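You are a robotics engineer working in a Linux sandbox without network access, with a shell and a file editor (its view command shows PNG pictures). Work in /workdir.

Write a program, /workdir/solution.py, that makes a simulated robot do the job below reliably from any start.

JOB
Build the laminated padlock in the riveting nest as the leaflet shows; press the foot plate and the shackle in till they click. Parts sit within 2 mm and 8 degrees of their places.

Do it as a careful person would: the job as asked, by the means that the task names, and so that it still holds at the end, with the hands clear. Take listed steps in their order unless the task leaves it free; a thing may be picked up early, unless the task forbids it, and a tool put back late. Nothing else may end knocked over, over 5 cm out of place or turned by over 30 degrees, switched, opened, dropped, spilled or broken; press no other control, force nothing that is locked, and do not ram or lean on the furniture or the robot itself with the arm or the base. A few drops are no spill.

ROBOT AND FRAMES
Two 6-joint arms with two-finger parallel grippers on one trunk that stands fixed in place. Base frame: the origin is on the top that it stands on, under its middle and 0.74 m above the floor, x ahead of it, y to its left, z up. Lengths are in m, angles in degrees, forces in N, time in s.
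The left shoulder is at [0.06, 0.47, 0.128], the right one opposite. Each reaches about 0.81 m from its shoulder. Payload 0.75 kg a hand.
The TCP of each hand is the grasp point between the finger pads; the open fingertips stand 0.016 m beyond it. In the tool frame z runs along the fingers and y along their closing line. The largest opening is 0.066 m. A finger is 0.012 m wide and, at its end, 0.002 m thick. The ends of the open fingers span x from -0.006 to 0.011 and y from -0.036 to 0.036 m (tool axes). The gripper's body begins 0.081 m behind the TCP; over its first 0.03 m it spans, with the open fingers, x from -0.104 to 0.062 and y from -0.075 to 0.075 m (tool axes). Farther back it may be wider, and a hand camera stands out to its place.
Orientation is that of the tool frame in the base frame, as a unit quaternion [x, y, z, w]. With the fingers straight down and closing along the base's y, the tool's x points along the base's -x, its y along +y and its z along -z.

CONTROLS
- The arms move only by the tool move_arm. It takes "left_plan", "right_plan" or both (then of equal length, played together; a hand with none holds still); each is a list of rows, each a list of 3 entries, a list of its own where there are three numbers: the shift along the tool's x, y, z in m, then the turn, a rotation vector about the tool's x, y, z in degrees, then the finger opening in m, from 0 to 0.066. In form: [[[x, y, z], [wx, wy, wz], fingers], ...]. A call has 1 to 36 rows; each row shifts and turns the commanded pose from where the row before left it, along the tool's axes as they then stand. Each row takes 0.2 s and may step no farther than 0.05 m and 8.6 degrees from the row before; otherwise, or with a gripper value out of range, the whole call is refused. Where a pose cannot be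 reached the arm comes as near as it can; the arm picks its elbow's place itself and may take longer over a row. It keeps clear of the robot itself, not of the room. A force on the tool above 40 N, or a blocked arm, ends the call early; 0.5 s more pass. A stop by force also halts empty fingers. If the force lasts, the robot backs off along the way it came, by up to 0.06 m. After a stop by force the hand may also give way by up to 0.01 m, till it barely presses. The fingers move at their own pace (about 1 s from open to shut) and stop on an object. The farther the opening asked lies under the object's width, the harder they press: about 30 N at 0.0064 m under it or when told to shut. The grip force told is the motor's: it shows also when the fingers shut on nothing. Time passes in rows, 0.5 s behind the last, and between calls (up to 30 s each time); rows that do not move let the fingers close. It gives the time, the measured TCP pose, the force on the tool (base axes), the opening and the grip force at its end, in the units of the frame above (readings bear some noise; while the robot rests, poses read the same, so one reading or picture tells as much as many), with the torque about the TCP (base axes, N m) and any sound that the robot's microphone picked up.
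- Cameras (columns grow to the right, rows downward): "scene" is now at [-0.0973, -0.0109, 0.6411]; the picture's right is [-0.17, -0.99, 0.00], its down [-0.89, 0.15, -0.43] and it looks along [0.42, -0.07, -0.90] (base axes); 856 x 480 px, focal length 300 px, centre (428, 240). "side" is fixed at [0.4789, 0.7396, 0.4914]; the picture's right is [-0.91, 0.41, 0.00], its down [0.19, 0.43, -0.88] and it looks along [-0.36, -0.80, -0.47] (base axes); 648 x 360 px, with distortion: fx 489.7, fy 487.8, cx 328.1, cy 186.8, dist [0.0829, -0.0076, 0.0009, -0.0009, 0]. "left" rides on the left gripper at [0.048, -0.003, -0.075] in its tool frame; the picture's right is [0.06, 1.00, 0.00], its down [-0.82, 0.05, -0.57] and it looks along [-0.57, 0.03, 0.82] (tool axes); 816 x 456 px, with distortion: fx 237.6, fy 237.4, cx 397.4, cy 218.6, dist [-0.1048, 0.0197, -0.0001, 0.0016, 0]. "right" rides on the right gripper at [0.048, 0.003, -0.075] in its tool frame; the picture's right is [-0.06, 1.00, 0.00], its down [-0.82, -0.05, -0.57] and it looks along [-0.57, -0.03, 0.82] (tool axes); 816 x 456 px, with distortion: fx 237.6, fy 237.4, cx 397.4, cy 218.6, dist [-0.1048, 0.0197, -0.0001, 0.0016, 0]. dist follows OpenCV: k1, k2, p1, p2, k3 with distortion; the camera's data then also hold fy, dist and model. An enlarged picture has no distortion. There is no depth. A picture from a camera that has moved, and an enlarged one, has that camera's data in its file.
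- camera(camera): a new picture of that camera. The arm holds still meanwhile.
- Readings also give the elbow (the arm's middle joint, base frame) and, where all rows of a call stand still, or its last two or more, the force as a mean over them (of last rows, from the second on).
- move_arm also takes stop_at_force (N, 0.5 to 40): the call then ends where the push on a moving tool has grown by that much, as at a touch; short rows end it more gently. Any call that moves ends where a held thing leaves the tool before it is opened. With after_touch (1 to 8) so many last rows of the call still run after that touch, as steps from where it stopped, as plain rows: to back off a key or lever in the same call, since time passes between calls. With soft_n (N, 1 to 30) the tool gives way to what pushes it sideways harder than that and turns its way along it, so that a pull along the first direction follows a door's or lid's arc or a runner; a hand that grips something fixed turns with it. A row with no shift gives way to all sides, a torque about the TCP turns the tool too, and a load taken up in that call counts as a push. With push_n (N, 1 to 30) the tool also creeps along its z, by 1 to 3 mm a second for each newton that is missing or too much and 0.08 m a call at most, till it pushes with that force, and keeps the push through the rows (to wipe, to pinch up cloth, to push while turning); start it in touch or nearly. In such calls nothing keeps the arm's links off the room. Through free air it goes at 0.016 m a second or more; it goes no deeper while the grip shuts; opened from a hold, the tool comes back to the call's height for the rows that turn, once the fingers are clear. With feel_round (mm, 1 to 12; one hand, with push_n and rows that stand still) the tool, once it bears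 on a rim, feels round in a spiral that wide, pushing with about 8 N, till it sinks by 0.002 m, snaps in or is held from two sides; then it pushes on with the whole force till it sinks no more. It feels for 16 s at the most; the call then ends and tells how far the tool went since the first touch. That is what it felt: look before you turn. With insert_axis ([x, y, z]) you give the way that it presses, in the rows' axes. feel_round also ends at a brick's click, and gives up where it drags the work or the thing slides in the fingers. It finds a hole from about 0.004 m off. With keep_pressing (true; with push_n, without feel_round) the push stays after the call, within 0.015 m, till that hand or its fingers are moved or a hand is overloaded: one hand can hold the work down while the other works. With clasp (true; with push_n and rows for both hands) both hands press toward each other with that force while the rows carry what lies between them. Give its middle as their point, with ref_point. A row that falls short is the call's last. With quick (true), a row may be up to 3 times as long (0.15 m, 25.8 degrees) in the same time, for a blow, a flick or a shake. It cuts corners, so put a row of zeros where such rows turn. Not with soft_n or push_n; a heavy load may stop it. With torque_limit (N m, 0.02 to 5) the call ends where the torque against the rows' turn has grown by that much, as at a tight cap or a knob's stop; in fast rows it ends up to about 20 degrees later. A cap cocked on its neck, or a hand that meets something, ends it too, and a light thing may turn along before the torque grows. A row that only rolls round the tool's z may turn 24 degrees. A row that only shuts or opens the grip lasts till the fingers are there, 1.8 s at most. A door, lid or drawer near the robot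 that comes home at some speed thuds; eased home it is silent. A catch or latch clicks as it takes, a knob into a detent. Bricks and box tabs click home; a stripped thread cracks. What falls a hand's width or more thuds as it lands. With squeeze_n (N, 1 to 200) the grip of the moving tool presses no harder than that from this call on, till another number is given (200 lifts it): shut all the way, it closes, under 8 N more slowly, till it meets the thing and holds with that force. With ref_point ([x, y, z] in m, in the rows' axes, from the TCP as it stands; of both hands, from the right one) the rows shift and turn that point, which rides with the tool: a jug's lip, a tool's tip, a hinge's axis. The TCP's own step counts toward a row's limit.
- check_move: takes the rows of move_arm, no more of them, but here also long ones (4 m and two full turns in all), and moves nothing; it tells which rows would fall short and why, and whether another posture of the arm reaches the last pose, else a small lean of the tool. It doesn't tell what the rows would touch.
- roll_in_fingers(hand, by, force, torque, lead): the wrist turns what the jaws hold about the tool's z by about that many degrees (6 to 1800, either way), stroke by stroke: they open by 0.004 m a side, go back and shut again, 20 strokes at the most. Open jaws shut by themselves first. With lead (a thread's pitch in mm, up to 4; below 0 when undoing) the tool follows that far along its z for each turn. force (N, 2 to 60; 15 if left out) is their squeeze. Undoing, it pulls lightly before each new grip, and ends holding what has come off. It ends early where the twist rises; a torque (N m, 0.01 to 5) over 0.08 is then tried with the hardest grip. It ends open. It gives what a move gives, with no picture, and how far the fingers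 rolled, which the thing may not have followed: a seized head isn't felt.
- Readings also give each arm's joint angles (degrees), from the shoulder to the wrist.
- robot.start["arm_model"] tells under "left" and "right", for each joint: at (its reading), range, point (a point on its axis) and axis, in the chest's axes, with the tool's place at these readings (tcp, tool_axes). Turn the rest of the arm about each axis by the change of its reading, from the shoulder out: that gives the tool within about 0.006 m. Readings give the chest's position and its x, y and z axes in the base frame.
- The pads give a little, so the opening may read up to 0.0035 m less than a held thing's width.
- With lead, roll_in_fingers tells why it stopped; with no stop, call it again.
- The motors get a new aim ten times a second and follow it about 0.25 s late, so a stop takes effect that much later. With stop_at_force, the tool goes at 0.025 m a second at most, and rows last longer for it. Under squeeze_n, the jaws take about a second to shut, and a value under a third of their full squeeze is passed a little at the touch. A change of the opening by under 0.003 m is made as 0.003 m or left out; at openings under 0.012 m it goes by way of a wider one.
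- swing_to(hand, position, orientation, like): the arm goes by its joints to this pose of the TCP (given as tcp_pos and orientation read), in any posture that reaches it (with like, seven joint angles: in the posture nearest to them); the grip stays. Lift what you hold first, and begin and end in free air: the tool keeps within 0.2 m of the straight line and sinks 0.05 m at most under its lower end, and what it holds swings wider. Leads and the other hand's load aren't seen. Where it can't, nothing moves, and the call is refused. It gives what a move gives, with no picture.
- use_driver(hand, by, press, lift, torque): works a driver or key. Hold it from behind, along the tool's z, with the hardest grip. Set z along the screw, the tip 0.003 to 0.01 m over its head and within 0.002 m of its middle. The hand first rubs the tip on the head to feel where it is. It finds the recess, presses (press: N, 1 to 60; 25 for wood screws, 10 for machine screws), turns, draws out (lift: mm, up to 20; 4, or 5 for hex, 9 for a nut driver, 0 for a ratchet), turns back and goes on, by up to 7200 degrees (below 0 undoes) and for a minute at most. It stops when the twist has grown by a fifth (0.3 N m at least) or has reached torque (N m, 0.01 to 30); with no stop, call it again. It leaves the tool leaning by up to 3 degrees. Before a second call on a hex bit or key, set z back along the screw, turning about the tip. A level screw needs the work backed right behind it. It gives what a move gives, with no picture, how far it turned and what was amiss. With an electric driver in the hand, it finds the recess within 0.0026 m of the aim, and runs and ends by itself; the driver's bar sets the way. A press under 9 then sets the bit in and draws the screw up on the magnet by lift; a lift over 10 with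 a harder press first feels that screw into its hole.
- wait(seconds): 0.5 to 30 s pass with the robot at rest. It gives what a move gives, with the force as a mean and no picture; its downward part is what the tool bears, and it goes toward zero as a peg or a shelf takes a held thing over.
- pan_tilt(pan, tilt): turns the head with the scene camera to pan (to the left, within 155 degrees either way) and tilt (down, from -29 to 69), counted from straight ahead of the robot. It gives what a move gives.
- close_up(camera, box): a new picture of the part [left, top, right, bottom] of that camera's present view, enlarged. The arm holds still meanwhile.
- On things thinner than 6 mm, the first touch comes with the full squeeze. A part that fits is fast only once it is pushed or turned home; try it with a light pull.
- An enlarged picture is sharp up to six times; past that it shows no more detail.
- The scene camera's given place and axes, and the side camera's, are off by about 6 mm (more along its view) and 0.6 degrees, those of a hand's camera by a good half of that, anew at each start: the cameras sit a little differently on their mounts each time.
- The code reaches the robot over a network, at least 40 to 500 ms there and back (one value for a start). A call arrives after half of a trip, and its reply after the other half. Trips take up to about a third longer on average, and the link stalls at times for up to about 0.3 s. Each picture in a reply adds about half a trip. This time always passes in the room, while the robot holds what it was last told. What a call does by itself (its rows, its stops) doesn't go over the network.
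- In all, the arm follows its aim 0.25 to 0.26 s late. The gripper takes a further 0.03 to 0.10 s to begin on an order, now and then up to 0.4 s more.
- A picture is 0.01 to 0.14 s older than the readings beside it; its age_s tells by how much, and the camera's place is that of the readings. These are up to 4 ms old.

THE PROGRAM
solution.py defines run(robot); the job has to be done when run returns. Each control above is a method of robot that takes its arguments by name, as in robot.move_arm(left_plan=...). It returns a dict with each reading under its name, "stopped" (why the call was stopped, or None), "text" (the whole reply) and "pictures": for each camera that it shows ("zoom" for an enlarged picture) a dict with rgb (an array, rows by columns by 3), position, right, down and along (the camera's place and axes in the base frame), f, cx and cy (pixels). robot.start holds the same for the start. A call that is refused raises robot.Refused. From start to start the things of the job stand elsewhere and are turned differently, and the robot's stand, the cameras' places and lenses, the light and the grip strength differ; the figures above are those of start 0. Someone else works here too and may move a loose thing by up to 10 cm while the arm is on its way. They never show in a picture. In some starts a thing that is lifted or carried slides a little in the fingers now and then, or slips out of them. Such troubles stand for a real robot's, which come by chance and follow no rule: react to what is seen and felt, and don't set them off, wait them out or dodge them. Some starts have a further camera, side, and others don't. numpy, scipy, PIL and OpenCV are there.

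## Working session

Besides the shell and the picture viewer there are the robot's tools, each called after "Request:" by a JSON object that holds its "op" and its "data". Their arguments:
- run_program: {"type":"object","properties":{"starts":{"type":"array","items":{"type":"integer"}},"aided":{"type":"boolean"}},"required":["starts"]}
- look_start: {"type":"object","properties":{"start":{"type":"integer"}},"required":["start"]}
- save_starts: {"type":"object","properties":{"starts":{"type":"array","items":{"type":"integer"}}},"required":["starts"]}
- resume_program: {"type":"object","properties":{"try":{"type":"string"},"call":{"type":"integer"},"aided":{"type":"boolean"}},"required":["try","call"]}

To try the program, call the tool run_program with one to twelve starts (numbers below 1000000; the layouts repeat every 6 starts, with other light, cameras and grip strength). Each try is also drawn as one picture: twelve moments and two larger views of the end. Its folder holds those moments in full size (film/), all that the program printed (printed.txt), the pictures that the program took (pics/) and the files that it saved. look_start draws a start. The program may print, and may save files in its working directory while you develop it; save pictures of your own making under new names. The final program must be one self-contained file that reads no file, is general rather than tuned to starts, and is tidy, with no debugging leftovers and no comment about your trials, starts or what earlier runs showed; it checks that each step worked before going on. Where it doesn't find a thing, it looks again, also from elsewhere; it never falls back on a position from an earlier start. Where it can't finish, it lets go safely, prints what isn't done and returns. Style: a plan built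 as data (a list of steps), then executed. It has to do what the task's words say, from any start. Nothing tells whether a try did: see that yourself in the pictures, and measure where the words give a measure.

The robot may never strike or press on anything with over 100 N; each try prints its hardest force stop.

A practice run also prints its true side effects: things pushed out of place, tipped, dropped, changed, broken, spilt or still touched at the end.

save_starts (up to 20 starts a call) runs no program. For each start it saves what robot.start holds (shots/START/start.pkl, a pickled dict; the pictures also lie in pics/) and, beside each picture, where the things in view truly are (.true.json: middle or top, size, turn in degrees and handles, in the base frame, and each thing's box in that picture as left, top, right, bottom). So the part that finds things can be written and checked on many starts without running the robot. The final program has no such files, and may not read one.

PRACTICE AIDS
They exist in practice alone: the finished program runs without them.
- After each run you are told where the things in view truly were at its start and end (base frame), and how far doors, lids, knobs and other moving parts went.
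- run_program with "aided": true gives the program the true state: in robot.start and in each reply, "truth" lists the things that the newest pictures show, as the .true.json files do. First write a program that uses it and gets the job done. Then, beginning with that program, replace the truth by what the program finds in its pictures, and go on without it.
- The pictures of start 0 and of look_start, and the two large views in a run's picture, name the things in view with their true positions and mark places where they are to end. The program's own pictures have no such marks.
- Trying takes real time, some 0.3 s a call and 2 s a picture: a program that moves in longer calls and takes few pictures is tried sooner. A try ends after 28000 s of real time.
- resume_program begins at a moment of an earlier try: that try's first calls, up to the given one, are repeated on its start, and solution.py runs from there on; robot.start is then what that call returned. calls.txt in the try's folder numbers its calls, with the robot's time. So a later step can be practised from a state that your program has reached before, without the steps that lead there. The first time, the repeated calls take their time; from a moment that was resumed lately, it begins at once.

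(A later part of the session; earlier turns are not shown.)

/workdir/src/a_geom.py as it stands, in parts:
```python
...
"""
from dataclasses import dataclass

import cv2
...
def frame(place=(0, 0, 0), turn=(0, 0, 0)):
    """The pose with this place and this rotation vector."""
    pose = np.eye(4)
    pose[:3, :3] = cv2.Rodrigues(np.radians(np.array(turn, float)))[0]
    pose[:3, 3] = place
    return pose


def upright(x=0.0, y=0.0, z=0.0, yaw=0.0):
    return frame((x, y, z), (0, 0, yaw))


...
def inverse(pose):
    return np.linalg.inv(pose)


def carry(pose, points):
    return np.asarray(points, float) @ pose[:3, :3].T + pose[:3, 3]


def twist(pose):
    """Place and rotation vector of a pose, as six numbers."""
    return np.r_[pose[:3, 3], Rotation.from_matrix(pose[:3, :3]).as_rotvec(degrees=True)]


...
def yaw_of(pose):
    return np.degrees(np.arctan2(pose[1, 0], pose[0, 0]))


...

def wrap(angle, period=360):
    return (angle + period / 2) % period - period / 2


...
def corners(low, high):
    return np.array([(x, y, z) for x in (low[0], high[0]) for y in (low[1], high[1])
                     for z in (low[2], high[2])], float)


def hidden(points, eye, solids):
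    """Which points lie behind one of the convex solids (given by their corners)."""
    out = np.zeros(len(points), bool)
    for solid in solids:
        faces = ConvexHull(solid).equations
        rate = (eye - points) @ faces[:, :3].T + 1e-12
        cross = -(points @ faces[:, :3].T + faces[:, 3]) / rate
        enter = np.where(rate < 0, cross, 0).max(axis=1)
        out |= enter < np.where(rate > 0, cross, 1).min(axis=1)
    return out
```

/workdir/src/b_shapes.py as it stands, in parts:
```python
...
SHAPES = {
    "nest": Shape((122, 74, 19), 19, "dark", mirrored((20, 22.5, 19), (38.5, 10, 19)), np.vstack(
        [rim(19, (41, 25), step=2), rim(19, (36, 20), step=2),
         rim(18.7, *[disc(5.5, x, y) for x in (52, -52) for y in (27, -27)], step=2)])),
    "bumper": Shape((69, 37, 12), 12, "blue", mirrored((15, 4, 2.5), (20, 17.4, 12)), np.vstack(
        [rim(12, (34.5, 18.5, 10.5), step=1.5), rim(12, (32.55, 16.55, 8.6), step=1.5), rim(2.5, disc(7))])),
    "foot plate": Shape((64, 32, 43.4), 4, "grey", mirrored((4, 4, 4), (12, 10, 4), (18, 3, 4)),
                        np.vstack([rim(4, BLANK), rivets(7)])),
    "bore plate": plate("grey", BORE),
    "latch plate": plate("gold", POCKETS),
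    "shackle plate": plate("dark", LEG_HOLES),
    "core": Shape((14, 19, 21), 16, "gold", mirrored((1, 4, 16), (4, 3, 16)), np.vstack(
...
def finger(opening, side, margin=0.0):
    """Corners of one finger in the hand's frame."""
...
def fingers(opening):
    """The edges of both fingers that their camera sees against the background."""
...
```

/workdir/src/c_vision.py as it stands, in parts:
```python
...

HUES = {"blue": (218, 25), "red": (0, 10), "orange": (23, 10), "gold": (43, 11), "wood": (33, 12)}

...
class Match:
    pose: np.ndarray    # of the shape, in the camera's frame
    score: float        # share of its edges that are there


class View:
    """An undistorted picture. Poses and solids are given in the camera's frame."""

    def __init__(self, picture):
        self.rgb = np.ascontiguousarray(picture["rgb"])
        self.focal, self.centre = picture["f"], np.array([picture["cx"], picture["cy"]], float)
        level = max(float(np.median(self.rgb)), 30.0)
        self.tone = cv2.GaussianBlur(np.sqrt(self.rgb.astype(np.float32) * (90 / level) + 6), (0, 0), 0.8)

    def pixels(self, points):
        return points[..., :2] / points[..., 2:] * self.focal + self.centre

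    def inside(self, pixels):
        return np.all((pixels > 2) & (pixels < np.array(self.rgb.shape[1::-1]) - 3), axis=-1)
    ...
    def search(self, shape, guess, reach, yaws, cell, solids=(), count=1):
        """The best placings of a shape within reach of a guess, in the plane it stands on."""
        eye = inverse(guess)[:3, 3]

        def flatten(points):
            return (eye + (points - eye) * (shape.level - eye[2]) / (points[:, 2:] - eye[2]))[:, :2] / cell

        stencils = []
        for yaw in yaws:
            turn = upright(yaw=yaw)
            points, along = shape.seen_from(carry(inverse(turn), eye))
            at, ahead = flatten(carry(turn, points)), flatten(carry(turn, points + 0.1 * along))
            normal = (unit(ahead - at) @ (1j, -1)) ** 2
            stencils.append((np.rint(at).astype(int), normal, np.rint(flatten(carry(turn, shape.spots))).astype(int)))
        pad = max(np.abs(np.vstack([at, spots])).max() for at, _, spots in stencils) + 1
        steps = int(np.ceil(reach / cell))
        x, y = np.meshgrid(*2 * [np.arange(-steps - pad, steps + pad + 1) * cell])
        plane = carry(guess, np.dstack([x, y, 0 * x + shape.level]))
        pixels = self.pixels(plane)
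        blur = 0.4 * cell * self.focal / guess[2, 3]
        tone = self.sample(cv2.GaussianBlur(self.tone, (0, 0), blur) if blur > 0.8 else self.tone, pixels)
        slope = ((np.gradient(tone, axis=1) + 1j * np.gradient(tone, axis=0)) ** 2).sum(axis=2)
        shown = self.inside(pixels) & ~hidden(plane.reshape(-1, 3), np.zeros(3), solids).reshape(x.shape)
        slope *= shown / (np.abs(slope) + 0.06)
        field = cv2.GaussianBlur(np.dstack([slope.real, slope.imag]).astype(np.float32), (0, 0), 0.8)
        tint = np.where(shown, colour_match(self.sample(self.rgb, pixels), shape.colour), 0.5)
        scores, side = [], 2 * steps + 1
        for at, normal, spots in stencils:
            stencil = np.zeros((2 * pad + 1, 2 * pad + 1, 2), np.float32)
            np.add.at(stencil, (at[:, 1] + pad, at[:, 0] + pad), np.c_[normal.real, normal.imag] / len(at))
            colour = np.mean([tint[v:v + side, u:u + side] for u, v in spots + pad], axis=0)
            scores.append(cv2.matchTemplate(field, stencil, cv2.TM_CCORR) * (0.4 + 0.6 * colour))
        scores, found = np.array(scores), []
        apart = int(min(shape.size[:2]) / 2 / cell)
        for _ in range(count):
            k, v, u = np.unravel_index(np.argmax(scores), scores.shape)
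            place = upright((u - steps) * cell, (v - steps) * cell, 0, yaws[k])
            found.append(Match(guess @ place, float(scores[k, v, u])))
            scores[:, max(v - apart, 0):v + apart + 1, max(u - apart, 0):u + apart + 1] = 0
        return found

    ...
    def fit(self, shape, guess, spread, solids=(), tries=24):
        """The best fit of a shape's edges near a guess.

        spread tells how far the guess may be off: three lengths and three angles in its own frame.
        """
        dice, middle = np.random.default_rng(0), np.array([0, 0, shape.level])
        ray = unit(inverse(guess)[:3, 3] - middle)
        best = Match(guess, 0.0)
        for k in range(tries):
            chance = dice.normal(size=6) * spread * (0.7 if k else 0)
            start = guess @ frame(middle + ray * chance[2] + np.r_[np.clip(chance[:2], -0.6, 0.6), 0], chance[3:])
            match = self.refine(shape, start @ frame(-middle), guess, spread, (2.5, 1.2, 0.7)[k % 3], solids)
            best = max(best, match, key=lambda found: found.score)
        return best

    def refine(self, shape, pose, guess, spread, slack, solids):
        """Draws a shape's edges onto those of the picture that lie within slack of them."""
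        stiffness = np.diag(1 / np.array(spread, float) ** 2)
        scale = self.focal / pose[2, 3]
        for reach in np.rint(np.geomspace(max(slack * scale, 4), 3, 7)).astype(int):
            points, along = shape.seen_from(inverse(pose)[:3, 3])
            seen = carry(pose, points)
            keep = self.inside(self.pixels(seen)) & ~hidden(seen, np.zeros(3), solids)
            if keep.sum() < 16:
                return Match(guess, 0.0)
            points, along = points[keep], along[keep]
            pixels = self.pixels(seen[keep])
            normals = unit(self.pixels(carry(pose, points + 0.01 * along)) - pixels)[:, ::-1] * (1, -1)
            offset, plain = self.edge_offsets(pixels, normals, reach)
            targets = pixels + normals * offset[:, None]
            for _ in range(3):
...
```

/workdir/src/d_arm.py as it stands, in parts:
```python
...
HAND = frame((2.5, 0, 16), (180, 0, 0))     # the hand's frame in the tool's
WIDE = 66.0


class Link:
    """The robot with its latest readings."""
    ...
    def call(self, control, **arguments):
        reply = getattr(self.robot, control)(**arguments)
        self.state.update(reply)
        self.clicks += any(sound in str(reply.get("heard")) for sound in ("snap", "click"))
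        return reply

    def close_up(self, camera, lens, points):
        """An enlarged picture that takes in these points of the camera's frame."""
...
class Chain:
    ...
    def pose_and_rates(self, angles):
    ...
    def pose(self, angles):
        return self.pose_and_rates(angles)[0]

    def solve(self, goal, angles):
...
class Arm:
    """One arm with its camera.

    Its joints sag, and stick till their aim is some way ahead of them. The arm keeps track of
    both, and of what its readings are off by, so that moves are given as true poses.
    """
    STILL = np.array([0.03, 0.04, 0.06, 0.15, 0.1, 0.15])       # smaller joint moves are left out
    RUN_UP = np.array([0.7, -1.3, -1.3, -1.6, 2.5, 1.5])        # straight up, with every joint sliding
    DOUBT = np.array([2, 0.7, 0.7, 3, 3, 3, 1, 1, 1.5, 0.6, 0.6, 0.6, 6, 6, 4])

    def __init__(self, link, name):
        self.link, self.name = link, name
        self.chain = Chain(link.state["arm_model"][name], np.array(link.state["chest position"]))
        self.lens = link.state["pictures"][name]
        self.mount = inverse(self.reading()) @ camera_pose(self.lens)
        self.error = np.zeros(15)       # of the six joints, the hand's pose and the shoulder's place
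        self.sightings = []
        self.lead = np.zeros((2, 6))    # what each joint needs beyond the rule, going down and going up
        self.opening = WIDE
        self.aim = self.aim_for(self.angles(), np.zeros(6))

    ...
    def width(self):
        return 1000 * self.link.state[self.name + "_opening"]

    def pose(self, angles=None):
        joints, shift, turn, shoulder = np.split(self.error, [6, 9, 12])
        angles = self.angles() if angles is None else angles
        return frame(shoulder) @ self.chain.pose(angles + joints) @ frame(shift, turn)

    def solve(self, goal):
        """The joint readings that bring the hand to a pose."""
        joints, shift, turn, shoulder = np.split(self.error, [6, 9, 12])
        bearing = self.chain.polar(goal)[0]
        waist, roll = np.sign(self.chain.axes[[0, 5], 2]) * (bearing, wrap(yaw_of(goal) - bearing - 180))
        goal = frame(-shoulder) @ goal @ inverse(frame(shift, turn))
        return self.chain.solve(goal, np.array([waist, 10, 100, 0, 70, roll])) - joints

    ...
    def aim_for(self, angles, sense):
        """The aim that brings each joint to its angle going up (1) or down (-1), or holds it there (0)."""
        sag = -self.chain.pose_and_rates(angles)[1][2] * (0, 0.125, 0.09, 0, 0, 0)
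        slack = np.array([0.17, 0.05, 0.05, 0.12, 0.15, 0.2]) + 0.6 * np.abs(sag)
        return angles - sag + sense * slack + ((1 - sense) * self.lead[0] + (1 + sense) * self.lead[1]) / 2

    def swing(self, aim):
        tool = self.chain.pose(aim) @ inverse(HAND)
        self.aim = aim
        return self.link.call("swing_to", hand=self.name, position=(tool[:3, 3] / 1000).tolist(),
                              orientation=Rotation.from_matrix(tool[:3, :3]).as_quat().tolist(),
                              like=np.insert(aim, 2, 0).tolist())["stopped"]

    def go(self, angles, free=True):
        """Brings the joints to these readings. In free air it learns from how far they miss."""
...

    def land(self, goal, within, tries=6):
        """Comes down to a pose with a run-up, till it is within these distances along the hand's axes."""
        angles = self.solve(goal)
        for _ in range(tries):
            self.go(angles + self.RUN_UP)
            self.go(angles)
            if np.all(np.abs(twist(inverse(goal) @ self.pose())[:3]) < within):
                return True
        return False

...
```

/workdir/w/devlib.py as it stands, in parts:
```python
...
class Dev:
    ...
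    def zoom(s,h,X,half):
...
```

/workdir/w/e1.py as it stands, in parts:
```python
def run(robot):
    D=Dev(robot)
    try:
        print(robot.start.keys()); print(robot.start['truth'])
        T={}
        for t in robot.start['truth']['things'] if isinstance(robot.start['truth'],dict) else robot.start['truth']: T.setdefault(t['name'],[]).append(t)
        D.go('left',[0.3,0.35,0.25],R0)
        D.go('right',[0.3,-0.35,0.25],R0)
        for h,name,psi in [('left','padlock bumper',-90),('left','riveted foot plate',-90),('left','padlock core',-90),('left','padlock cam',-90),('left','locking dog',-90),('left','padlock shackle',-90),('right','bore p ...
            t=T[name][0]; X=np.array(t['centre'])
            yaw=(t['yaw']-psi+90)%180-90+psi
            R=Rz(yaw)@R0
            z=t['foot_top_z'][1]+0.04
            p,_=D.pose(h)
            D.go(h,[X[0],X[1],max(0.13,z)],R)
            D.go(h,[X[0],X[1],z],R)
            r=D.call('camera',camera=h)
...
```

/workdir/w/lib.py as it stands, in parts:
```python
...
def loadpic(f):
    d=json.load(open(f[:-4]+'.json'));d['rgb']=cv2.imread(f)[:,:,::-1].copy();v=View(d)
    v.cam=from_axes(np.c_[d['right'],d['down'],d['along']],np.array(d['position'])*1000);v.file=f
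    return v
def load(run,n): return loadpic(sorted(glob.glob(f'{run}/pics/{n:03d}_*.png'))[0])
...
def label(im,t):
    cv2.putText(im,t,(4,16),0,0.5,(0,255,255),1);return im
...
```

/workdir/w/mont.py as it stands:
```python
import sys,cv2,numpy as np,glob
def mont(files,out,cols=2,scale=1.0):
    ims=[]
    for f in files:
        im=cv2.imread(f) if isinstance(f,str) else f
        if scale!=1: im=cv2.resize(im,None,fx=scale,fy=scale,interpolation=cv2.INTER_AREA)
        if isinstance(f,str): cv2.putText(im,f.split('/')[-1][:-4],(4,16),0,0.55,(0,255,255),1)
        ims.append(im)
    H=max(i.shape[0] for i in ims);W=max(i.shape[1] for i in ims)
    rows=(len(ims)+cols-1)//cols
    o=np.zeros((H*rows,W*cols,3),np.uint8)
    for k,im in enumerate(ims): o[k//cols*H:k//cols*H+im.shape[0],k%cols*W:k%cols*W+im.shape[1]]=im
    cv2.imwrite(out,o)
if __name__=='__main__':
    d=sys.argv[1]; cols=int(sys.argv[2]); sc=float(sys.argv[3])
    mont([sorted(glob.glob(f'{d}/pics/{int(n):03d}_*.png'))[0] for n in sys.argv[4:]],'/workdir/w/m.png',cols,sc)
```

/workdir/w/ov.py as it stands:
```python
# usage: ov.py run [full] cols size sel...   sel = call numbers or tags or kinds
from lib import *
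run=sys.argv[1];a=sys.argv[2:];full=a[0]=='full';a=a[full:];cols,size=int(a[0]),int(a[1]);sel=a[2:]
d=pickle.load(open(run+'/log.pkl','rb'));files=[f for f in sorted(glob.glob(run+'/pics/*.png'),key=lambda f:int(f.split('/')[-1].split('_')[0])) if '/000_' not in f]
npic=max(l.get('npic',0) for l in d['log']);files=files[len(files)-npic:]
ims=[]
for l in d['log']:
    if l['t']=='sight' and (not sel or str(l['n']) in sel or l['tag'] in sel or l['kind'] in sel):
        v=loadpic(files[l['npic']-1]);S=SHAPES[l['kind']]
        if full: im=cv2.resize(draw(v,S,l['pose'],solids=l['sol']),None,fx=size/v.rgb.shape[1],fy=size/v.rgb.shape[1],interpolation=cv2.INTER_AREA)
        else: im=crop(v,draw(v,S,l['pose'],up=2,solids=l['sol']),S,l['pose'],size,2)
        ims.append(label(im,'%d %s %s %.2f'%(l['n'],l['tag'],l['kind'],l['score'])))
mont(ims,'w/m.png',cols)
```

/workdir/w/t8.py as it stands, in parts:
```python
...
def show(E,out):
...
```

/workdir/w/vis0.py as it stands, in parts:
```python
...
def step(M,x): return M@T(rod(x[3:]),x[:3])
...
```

View /workdir/w/m.png

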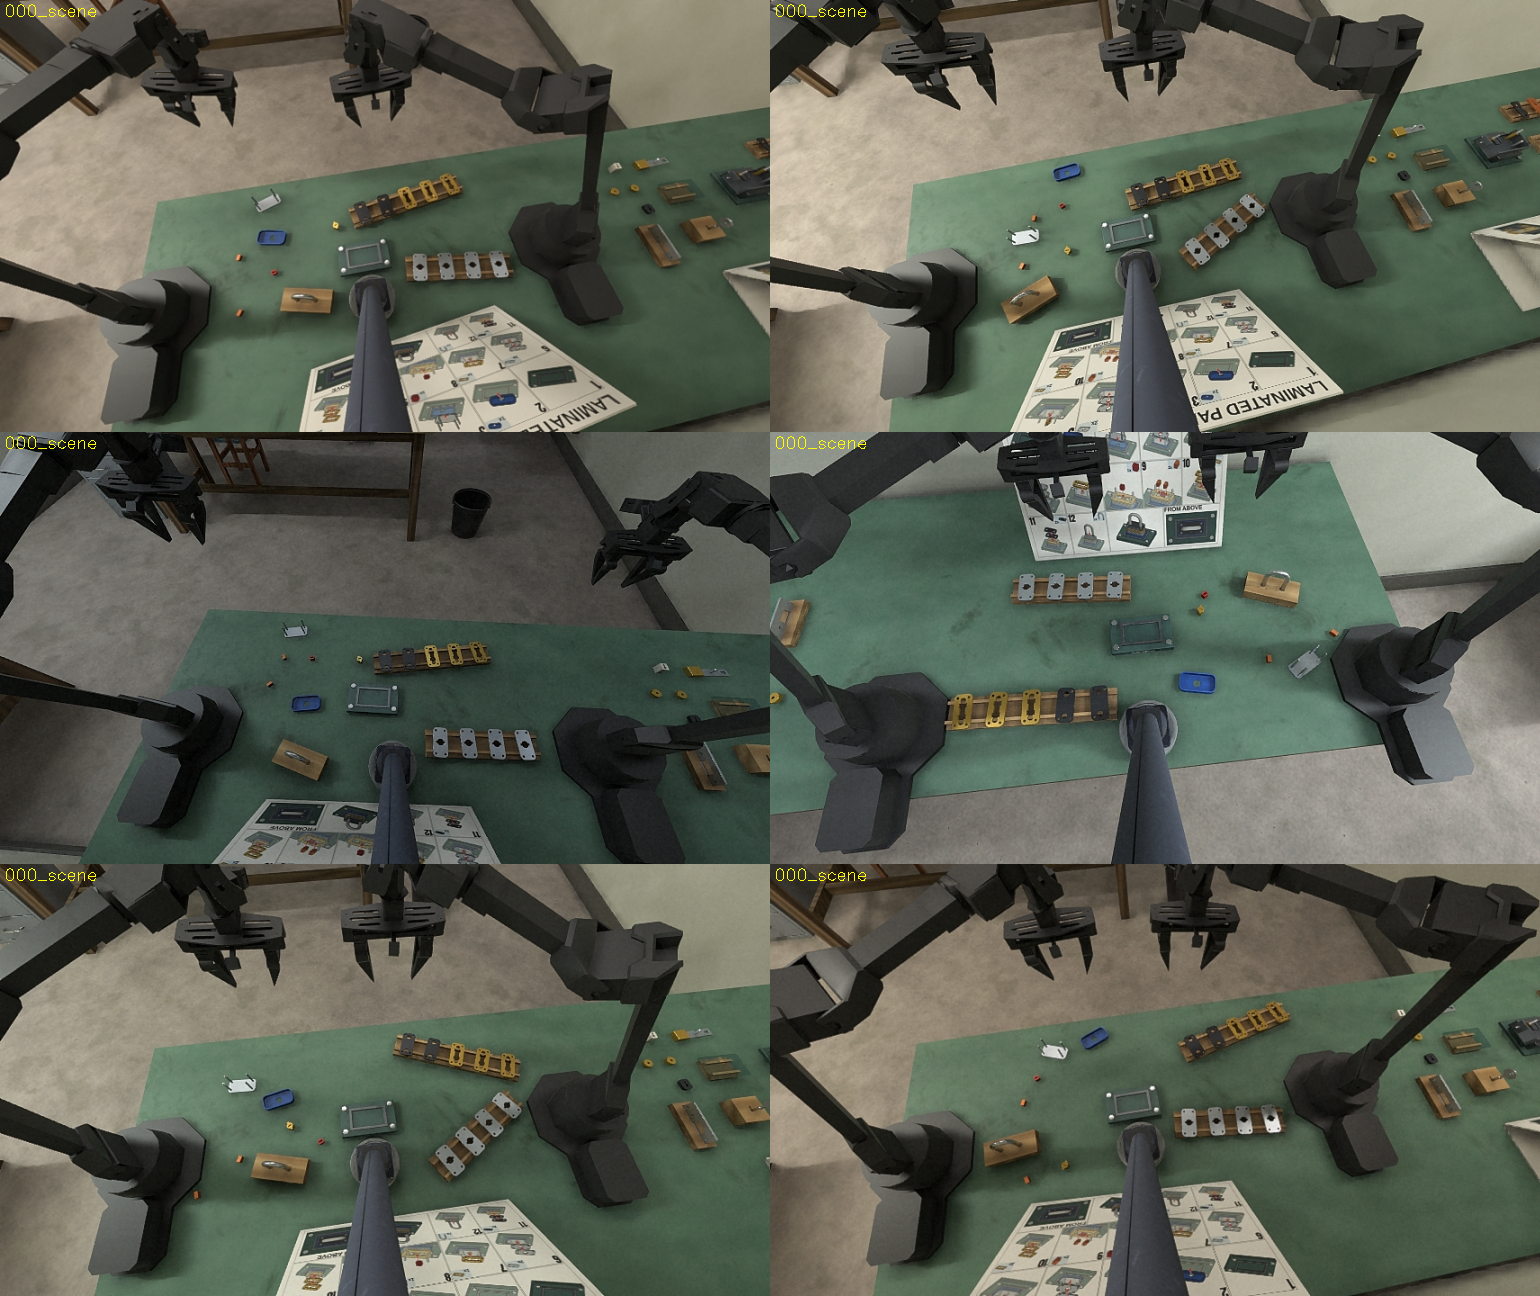

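```bash
cd /workdir && ls runs/014_start0/pics; python3 - <<'E'
s=open('src/c_vision.py').read()
s=s.replace('''        steps = int(np.ceil(reach / cell))
        x, y = np.meshgrid(*2 * [np.arange(-steps - pad, steps + pad + 1) * cell])
''','''        steps = np.ceil(np.broadcast_to(reach, 2) / cell).astype(int)
        x, y = np.meshgrid(*[np.arange(-half, half + 1) * cell for half in steps + pad])
''')
s=s.replace("scores, side = [], 2 * steps + 1","scores, (across, along) = [], 2 * steps + 1")
s=s.replace("tint[v:v + side, u:u + side]","tint[v:v + along, u:u + across]")
s=s.replace("place = upright((u - steps) * cell, (v - steps) * cell, 0, yaws[k])","place = upright(*((u, v) - steps) * cell, 0, yaws[k])")
open('src/c_vision.py','w').write(s)
E
cat > w/t17.py <<'E'
from lib import *
import time
COUNT={'nest':1,'bumper':1,'foot plate':1,'bore plate':4,'latch plate':3,'shackle plate':2,'core':1,'cam':1,'dog':2,'stand':1}
Z={'bore plate':18,'latch plate':18,'shackle plate':18,'stand':6}
def truth(s):
    T=json.load(open(f'shots/{s}/pics/000_scene.true.json'));T=T if isinstance(T,list) else T['things']
    return [(t['name'].replace('padlock shackle','stand').replace('padlock ','').replace('riveted ','').replace('locking ',''),np.array(t['centre'])*1000,t['yaw']) for t in T]
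for s in (0,2,3,7):
    t0=time.time();found={k:[] for k in COUNT};T=truth(s)
    for n in range(4,8):
        v=load(f'runs/014_start{s}',n);ray=v.cam[:3,:3]@np.r_[(np.array([428,240])-v.centre)/v.focal,1];c=v.cam[:3,3]-ray*v.cam[2,3]/ray[2]
        tile=min([(x,y) for x in(50,270) for y in(220,-220)],key=lambda p:np.hypot(*(c[:2]-p)))
        for k in COUNT:
            S=SHAPES[k];big=S.size[0]>30
            for m in v.search(S,inverse(v.cam)@upright(*tile,Z.get(k,0)),(125,235),np.arange(0,180,6 if big else 15),1.5 if big else 1.0,count=COUNT[k]+2):
                P=v.cam@m.pose
                r=v.search(S,m.pose,4,np.arange(-6,7,3),0.8 if big else 0.6)[0]
                f=v.refine(S,r.pose,r.pose,(2,2,.3,.2,.2,3),1.5,())
                found[k].append((m.score,r.score,f.score,v.cam@f.pose))
    print('start',s,'%.1fs'%(time.time()-t0))
    for k in COUNT:
        out=[];acc=[]
        for a,b,c,P in sorted(found[k],key=lambda f:-f[1]):
            if any(np.hypot(*(P[:2,3]-Q[:2,3]))<12 for Q in acc): continue
            acc.append(P)
            t=min(T,key=lambda t:np.hypot(*(t[1][:2]-P[:2,3])));d=np.hypot(*(t[1][:2]-P[:2,3]))
            tag='ok%d/%d'%(d,wrap(yaw_of(P)-t[2],180)) if t[0]==k and d<18 else t[0][:5] if d<25 else '(%d,%d)'%tuple(P[:2,3])
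            out.append('%.2f/%.2f/%.2f %s'%(a,b,c,tag))
        print('  %-13s'%k,' | '.join(out[:COUNT[k]+1]))
E
python3 w/t17.py
```

```text
000_left.json
000_left.png
000_right.json
000_right.png
000_scene.json
000_scene.png
000_side.json
000_side.png
004_zoom.json
004_zoom.png
005_zoom.json
005_zoom.png
006_zoom.json
006_zoom.png
007_zoom.json
007_zoom.png
010_zoom.json
010_zoom.png
014_zoom.json
014_zoom.png
017_zoom.json
017_zoom.png
021_zoom.json
021_zoom.png
024_zoom.json
024_zoom.png
028_zoom.json
028_zoom.png
032_zoom.json
032_zoom.png
037_zoom.json
037_zoom.png
039_zoom.json
039_zoom.png
042_zoom.json
042_zoom.png
046_zoom.json
046_zoom.png
049_zoom.json
049_zoom.png
052_zoom.json
052_zoom.png
054_zoom.json
054_zoom.png
058_zoom.json
058_zoom.png
061_zoom.json
061_zoom.png
066_zoom.json
066_zoom.png
069_zoom.json
069_zoom.png
072_zoom.json
072_zoom.png
074_zoom.json
074_zoom.png
078_zoom.json
078_zoom.png
084_zoom.json
084_zoom.png
086_zoom.json
086_zoom.png
091_zoom.json
091_zoom.png
095_zoom.json
095_zoom.png
100_zoom.json
100_zoom.png
103_zoom.json
103_zoom.png
110_zoom.json
110_zoom.png
113_zoom.json
113_zoom.png
116_zoom.json
116_zoom.png
120_zoom.json
120_zoom.png
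124_zoom.json
124_zoom.png
127_zoom.json
127_zoom.png
129_zoom.json
129_zoom.png
132_zoom.json
132_zoom.png
136_zoom.json
136_zoom.png
138_zoom.json
138_zoom.png
142_zoom.json
142_zoom.png
144_zoom.json
144_zoom.png
147_zoom.json
147_zoom.png
151_zoom.json
151_zoom.png
153_zoom.json
153_zoom.png
158_zoom.json
158_zoom.png
160_zoom.json
160_zoom.png
164_zoom.json
164_zoom.png
166_zoom.json
166_zoom.png
170_zoom.json
170_zoom.png
173_zoom.json
173_zoom.png
start 0 11.4s
  nest          0.76/0.84/0.92 (99,7) | 0.31/0.26/0.33 bumpe
  bumper        0.81/0.88/0.83 ok9/0 | 0.36/0.41/0.38 bumpe
  foot plate    0.59/0.71/0.87 ok11/0 | 0.38/0.39/0.42 bore 
  bore plate    0.71/0.84/0.79 ok3/0 | 0.62/0.84/0.77 ok3/0 | 0.67/0.79/0.71 ok3/1 | 0.67/0.79/0.82 ok3/0 | 0.39/0.48/0.61 shack
  latch plate   0.64/0.83/0.83 ok7/0 | 0.59/0.79/0.82 ok7/0 | 0.57/0.70/0.81 ok7/0 | 0.24/0.22/0.30 stand
  shackle plate 0.52/0.64/0.83 ok7/0 | 0.54/0.64/0.62 bore  | 0.47/0.63/0.60 bore 
  core          0.50/0.55/0.88 ok7/0 | 0.41/0.41/0.59 bore 
  cam           0.63/0.76/0.94 ok8/1 | 0.23/0.23/0.56 dog
  dog           0.60/0.79/0.87 ok10/0 | 0.71/0.77/0.86 ok8/1 | 0.45/0.49/0.57 bore 
  stand         0.64/0.78/0.85 ok6/0 | 0.36/0.33/0.52 latchTraceback (most recent call last):
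  File "/workdir/w/t17.py", line 11, in <module>
    v=load(f'runs/014_start{s}',n);ray=v.cam[:3,:3]@np.r_[(np.array([428,240])-v.centre)/v.focal,1];c=v.cam[:3,3]-ray*v.cam[2,3]/ray[2]
  File "/workdir/w/lib.py", line 11, in load
    def load(run,n): return loadpic(sorted(glob.glob(f'{run}/pics/{n:03d}_*.png'))[0])
                                    ~~~~~~~~~~~~~~~~~~~~~~~~~~~~~~~~~~~~~~~~~~~~~~^^^
IndexError: list index out of range
```

```bash
cd /workdir && sed -i "s|for n in range(4,8):|for fn in sorted(glob.glob(f'runs/014_start{s}/pics/*zoom.png'))[:4]:|; s|v=load(f'runs/014_start{s}',n);|v=loadpic(fn);|; s|for s in (0,2,3,7):|for s in (2,3,7):|" w/t17.py && python3 w/t17.py
```

```text
start 2 11.2s
  nest          0.79/0.83/0.91 (144,51) | 0.25/0.25/0.49 bore 
  bumper        0.85/0.86/0.68 ok12/0 | 0.39/0.44/0.43 (113,200)
  foot plate    0.58/0.70/0.89 ok12/0 | 0.40/0.40/0.41 bore 
  bore plate    0.70/0.84/0.92 ok10/0 | 0.69/0.82/0.84 ok10/0 | 0.63/0.82/0.89 ok10/0 | 0.68/0.82/0.86 ok10/0 | 0.43/0.52/0.73 shack
  latch plate   0.58/0.75/0.92 ok8/0 | 0.59/0.73/0.89 ok8/0 | 0.58/0.73/0.88 ok7/0 | 0.22/0.23/0.45 stand
  shackle plate 0.55/0.67/0.90 ok8/0 | 0.52/0.64/0.70 bore  | 0.53/0.62/0.62 bore 
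  core          0.33/0.36/0.57 bore  | 0.32/0.36/0.64 bore 
  cam           0.68/0.81/0.93 ok11/0 | 0.21/0.24/0.46 bore 
  dog           0.66/0.81/0.85 ok13/2 | 0.61/0.78/0.80 ok13/2 | 0.41/0.48/0.57 bore 
  stand         0.53/0.71/0.93 ok13/0 | 0.30/0.35/0.48 (-18,167)
start 3 11.0s
  nest          0.60/0.61/0.79 (198,-9) | 0.32/0.30/0.46 (56,-389)
  bumper        0.80/0.89/0.97 ok6/0 | 0.24/0.33/0.47 ok10/0
  foot plate    0.50/0.56/0.88 ok8/0 | 0.39/0.37/0.41 bore 
  bore plate    0.68/0.78/0.85 ok4/0 | 0.62/0.78/0.87 ok4/0 | 0.64/0.76/0.87 ok5/0 | 0.65/0.73/0.84 ok4/1 | 0.39/0.46/0.69 shack
  latch plate   0.62/0.78/0.93 ok6/0 | 0.60/0.74/0.93 ok6/0 | 0.58/0.73/0.90 ok6/0 | 0.16/0.19/0.55 bore 
  shackle plate 0.50/0.61/0.83 ok5/0 | 0.53/0.60/0.78 ok5/0 | 0.53/0.59/0.64 bore 
  core          0.55/0.60/0.93 ok6/0 | 0.26/0.32/0.50 latch
  cam           0.65/0.81/0.94 ok7/3 | 0.21/0.21/0.52 dog
  dog           0.56/0.82/0.92 ok9/0 | 0.67/0.78/0.94 ok7/0 | 0.27/0.30/0.59 (285,13)
  stand         0.50/0.65/0.82 ok8/0 | 0.26/0.27/0.51 bore 
start 7 10.9s
  nest          0.77/0.85/0.92 (103,2) | 0.28/0.25/0.41 (52,383)
  bumper        0.84/0.87/0.71 ok0/0 | 0.30/0.37/0.39 bumpe
  foot plate    0.54/0.68/0.89 ok1/0 | 0.42/0.46/0.50 bore 
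  bore plate    0.69/0.86/0.83 ok4/0 | 0.60/0.85/0.83 ok4/0 | 0.70/0.84/0.86 ok4/0 | 0.67/0.81/0.83 ok4/0 | 0.37/0.49/0.66 shack
  latch plate   0.61/0.80/0.86 ok4/0 | 0.52/0.77/0.82 ok4/0 | 0.57/0.71/0.86 ok4/0 | 0.20/0.22/0.42 ok12/0
  shackle plate 0.53/0.66/0.62 bore  | 0.46/0.64/0.61 bore  | 0.47/0.64/0.88 ok2/0
  core          0.54/0.65/0.81 ok1/-1 | 0.32/0.42/0.75 bore 
  cam           0.68/0.79/0.93 ok1/-2 | 0.25/0.23/0.58 bore 
  dog           0.68/0.79/0.94 ok0/0 | 0.64/0.71/0.91 ok1/0 | 0.41/0.44/0.52 bore 
  stand         0.53/0.70/0.82 ok3/0 | 0.31/0.30/0.41 latch
```

```bash
cd /workdir && cat > w/t18.py <<'E'
from lib import *
ims=[]
for s in (0,2,3,7):
    T=json.load(open(f'shots/{s}/pics/000_scene.true.json'));T=T if isinstance(T,list) else T['things']
    V=[loadpic(fn) for fn in sorted(glob.glob(f'runs/014_start{s}/pics/*zoom.png'))[:4]]
    for t in T:
        if not any(k in t['name'] for k in('core','cam','dog')): continue
        c=np.array(t['centre'])*1000
        v=min(V,key=lambda v:np.abs((v.pixels(carry(inverse(v.cam),c))-(428,240))/(428,240)).max())
        u=v.pixels(carry(inverse(v.cam),c));im=cv2.getRectSubPix(v.rgb[:,:,::-1].copy(),(70,70),tuple(map(float,u)))
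        ims.append(label(cv2.resize(im,(210,210),interpolation=cv2.INTER_CUBIC),'%d %s'%(s,t['name'][-4:])))
mont(ims,'w/m.png',8)
E
python3 w/t18.py
```

```text
(no output)
```

View /workdir/w/m.png

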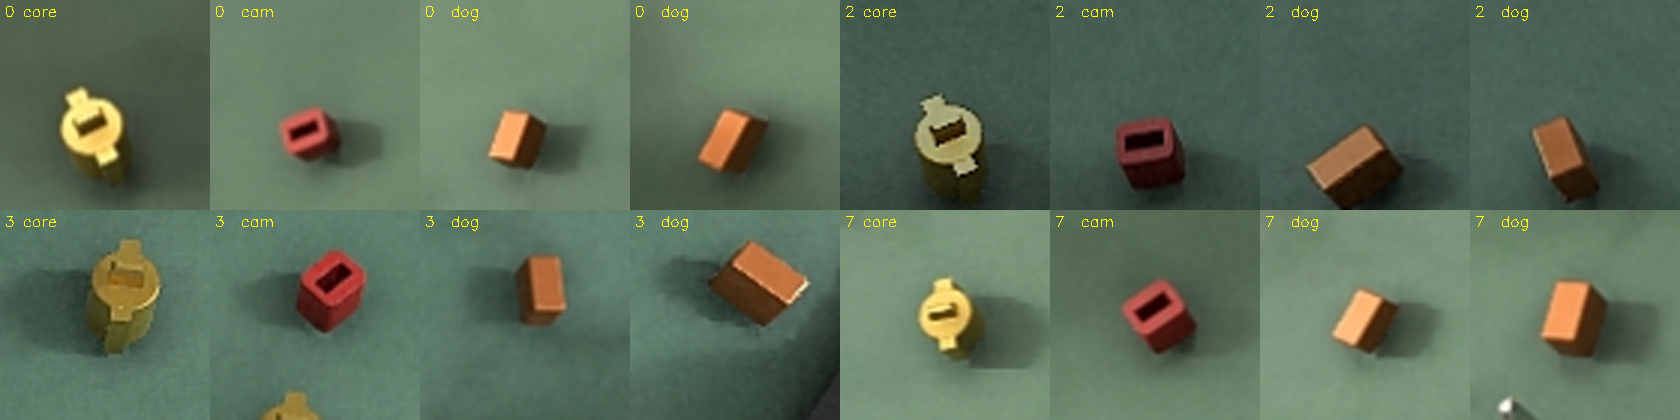

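```bash
cd /workdir && mkdir -p old && cp -r src old/src_ctx3 && cp w/dev.py w/lib.py w/ov.py old/ && python3 - <<'E'
s=open('src/a_geom.py').read()
s=s.replace('''from dataclasses import dataclass
''','''from collections import Counter
from dataclasses import dataclass
from itertools import product
''')
s=s.replace('''def wrap(angle''','''def levelled(pose, z=None):
    return upright(pose[0, 3], pose[1, 3], pose[2, 3] if z is None else z, yaw_of(pose))


def raised(pose, by):
    return upright(z=by) @ pose


def facing(pose, yaw):
    """The pose or its half turn, whichever is nearer to a yaw. Every part is the same both ways."""
    return pose @ upright(yaw=180) if abs(wrap(yaw_of(pose) - yaw)) > 90 else pose


def wrap(angle''')
s=s[:s.index('def hidden(')]+'''def hull(points):
    """The faces of the convex solid with these corners."""
    return ConvexHull(points).equations


def outside(points, faces):
    """Roughly how far points lie outside a solid."""
    return (points @ faces[:, :3].T + faces[:, 3]).max(axis=1)


def hidden(points, hulls):
    """Which points lie behind one of these solids, seen from the origin."""
    out = np.zeros(len(points), bool)
    for faces in hulls:
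        rate = 1e-12 - points @ faces[:, :3].T
        cross = 1 - faces[:, 3] / rate
        enter = np.where(rate < 0, cross, 0).max(axis=1)
        out |= enter < np.where(rate > 0, cross, 1).min(axis=1)
    return out


'''
open('src/a_geom.py','w').write(s)

s=open('src/c_vision.py').read()
s=s.replace('"gold": (43, 11)','"gold": (46, 14)')
s=s.replace("pose: np.ndarray    # of the shape, in the camera's frame","pose: np.ndarray")
s=s.replace('''    """An undistorted picture. Poses and solids are given in the camera's frame."""

    def __init__(self, picture):
        self.rgb = np.ascontiguousarray(picture["rgb"])
''','''    """An undistorted picture with its camera's pose. Solids, given by their corners, hide parts of it."""

    def __init__(self, picture, camera, solids=()):
        self.rgb, self.camera, self.solids = np.ascontiguousarray(picture["rgb"]), camera, solids
''')
s=s.replace('''    def pixels(self, points):
''','''    def hulls(self, solids):
        return [hull(carry(inverse(self.camera), solid)) for solid in [*self.solids, *solids]]

    def pixels(self, points):
        """Where points of the camera's frame show."""
''')
s=s.replace('''        eye = inverse(guess)[:3, 3]

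        def flatten''','''        ahead_of_lens = inverse(self.camera) @ guess
        eye = inverse(ahead_of_lens)[:3, 3]

        def flatten''')
s=s.replace("plane = carry(guess, np.dstack","plane = carry(ahead_of_lens, np.dstack").replace("self.focal / guess[2, 3]","self.focal / ahead_of_lens[2, 3]")
s=s.replace("~hidden(plane.reshape(-1, 3), np.zeros(3), solids)","~hidden(plane.reshape(-1, 3), self.hulls(solids))")
s=s.replace('''        dice, middle = np.random''','''        guess, hulls = inverse(self.camera) @ guess, self.hulls(solids)
        dice, middle = np.random''')
s=s.replace("(2.5, 1.2, 0.7)[k % 3], solids)","(2.5, 1.2, 0.7)[k % 3], hulls)").replace("        return best\n","        return Match(self.camera @ best.pose, best.score)\n")
s=s.replace("def refine(self, shape, pose, guess, spread, slack, solids):","def refine(self, shape, pose, guess, spread, slack, hulls):").replace("~hidden(seen, np.zeros(3), solids)","~hidden(seen, hulls)")
s=s.replace('''"""Draws a shape's edges onto those of the picture that lie within slack of them."""''','''"""Draws a shape's edges onto those within slack of them. Poses are in the camera's frame."""''')
open('src/c_vision.py','w').write(s)

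s=open('src/d_arm.py').read()
s=s.replace('''WIDE = 66.0
''','''WIDE = 66.0
BODY = np.array([(x, side * y, z) for x, y in ((-104, 20), (-20, 75), (20, 75), (64, 25))
                 for side in (1, -1) for z in (97, 200)], float)
''')
s=s.replace('''        self.link, self.name = link, name
''','''        self.link, self.name, self.side = link, name, 1 if name == "left" else -1
''')
s=s.replace("RUN_UP = np.array([0.7, -1.3, -1.3, -1.6, 2.5, 1.5])        # straight up, with every joint sliding","RUN_UP = np.array([0.7, -1.3, -1.3, 0, 0, 1.5])             # enough to get every joint sliding")
s=s[:s.index('    def land(')]+'''    def land(self, goal, within, tries=4):
        """Comes down to a pose with a run-up, till it is within these distances along the hand's axes."""
        angles = self.solve(goal)
        rates, run_up = self.chain.pose_and_rates(angles)[1], self.RUN_UP.copy()
        run_up[3:5] = -np.linalg.solve(rates[:2, 3:5], rates[:2] @ run_up)
        run_up *= max(1.0, 11 / max(rates[2] @ run_up, 4))
        for _ in range(tries):
            self.go(angles + run_up)
            self.go(angles)
            miss = twist(inverse(goal) @ self.pose())[:3]
            if np.all(np.abs(miss) < within):
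                break
        return miss

    def lowered(self, angles, by):
        """The readings with the hand that much lower by the shoulder alone."""
        return angles - np.eye(6)[1] * by / self.chain.pose_and_rates(angles)[1][2, 1]

    def sink(self, by):
        """Moves down by the shoulder alone, which keeps the hand on its way better than all joints do."""
        self.swing(self.aim_for(self.lowered(self.angles(), by), np.eye(6)[1] * np.sign(by)))

    def shake(self, radius, press=0.0):
        """Runs the fingertips twice round a small level circle, pressing down by so much."""
        middle, aims = self.lowered(self.angles(), press), []
        rates = np.linalg.norm(self.chain.pose_and_rates(middle)[1][:2], axis=0) + 1e-6
        for k in range(17):
            way = np.array([np.cos(k * np.pi / 4), 0, 0, 0, np.sin(k * np.pi / 4), 0]) * (k < 16)
            aims.append(self.aim_for(middle + way * radius / rates, way + np.eye(6)[1] * np.sign(press)))
        tools = [self.chain.pose(aim) for aim in [self.aim, *aims]]
        self.rows([twist(HAND @ inverse(before) @ after @ inverse(HAND)) for before, after in zip(tools, tools[1:])])
        self.aim = aims[-1]

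    def rows(self, steps, **options):
        """Plays shifts and turns, given in the tool's axes."""
        plan = [[(step[:3] / 1000).tolist(), step[3:].tolist(), self.opening / 1000] for step in steps]
        self.link.call("move_arm", **{self.name + "_plan": plan}, **options)

    def grip(self, opening, **options):
        self.opening = float(np.clip(opening, 0, WIDE))
        self.rows(np.zeros((1, 6)), **options)

    def look(self, points):
        """A close-up of points given in the base frame."""
        picture = self.link.close_up(self.name, self.lens, carry(inverse(self.pose() @ self.mount), points))
        return View(picture, self.pose() @ self.mount,
                    [carry(self.pose(), finger(self.width(), side, 0.7)) for side in (1, -1)])

    def find_fingers(self):
        """Measures where the camera sits from how it sees the open fingers."""
        shape, hand = fingers(self.width()), self.pose()
        view = self.look(carry(hand, corners((-15, -45, -5), (10, 45, 20))))
        view.solids = []
        rough = best_of(view.search(shape, hand @ upright(z=z), 9, [0], 0.5)[0] for z in range(-8, 9, 2))
        match = view.fit(shape, rough.pose, (2, 2, 2, 0.7, 0.7, 0.7), tries=12)
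        if match.score > 0.4:
            self.mount = inverse(match.pose) @ view.camera
        return match.score > 0.4


'''
open('src/d_arm.py','w').write(s)
s=open('src/c_vision.py').read()
s=s.replace('''class View:''','''def best_of(matches):
    return max(matches, key=lambda match: match.score)


class View:''').replace("best = max(best, match, key=lambda found: found.score)","best = best_of([best, match])")
open('src/c_vision.py','w').write(s)
E
python3 - <<'E'
import pickle,numpy as np
d=pickle.load(open('/workdir/shots/0/start.pkl','rb'))
print(d['arm_model']['left']['range'],d['arm_model']['left']['at'],d.keys())
E
tail -c 300 src/b_shapes.py | cat -A | tail -4; grep -n "^def \|^class " src/b_shapes.py
```

```text
[[-175.0, 175.0], [-104.0, 70.0], [0.0, 0.0], [2.0, 178.0], [-175.0, 175.0], [-105.0, 126.0], [-175.0, 175.0]] [30.59, 7.22, 0.0, 83.84, 0.0, 89.92, 30.36] dict_keys(['stopped', 'text', 'clock', 'left_tcp_pos', 'left_orientation', 'left_ft_force', 'left_ft_torque', 'left_opening', 'left_grip_force', 'left_joint angles', 'left_elbow', 'right_tcp_pos', 'right_orientation', 'right_ft_force', 'right_ft_torque', 'right_opening', 'right_grip_force', 'right_joint angles', 'right_elbow', 'chest position', 'chest axes', 'head pan, tilt', 'pictures', 'arm_model'])
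    spots = [(0, side * (opening / 2 + 3), 12) for side in (1, -1)]$
    return Shape((24, opening + 20, 20), 0, "dark", spots, np.vstack(rows))$
$
$
5:def outline(a, b, r=0.0, x=0.0, y=0.0, step=1.0):
20:def depth_in(points, a, b, r=0.0, x=0.0, y=0.0):
25:def rim(z, *boxes, step=1.0, side=False):
37:def disc(r, x=0.0, y=0.0):
41:def bar(path, r, normal=(0, 0, 0)):
48:def uprights(a, b, r, low, high, step=1.0, quarter=True):
57:class Shape:
79:def mirrored(*points):
90:def plate(colour, cutouts):
95:def rivets(low):
100:class Bow(Shape):
150:def finger(opening, side, margin=0.0):
159:def fingers(opening):
```

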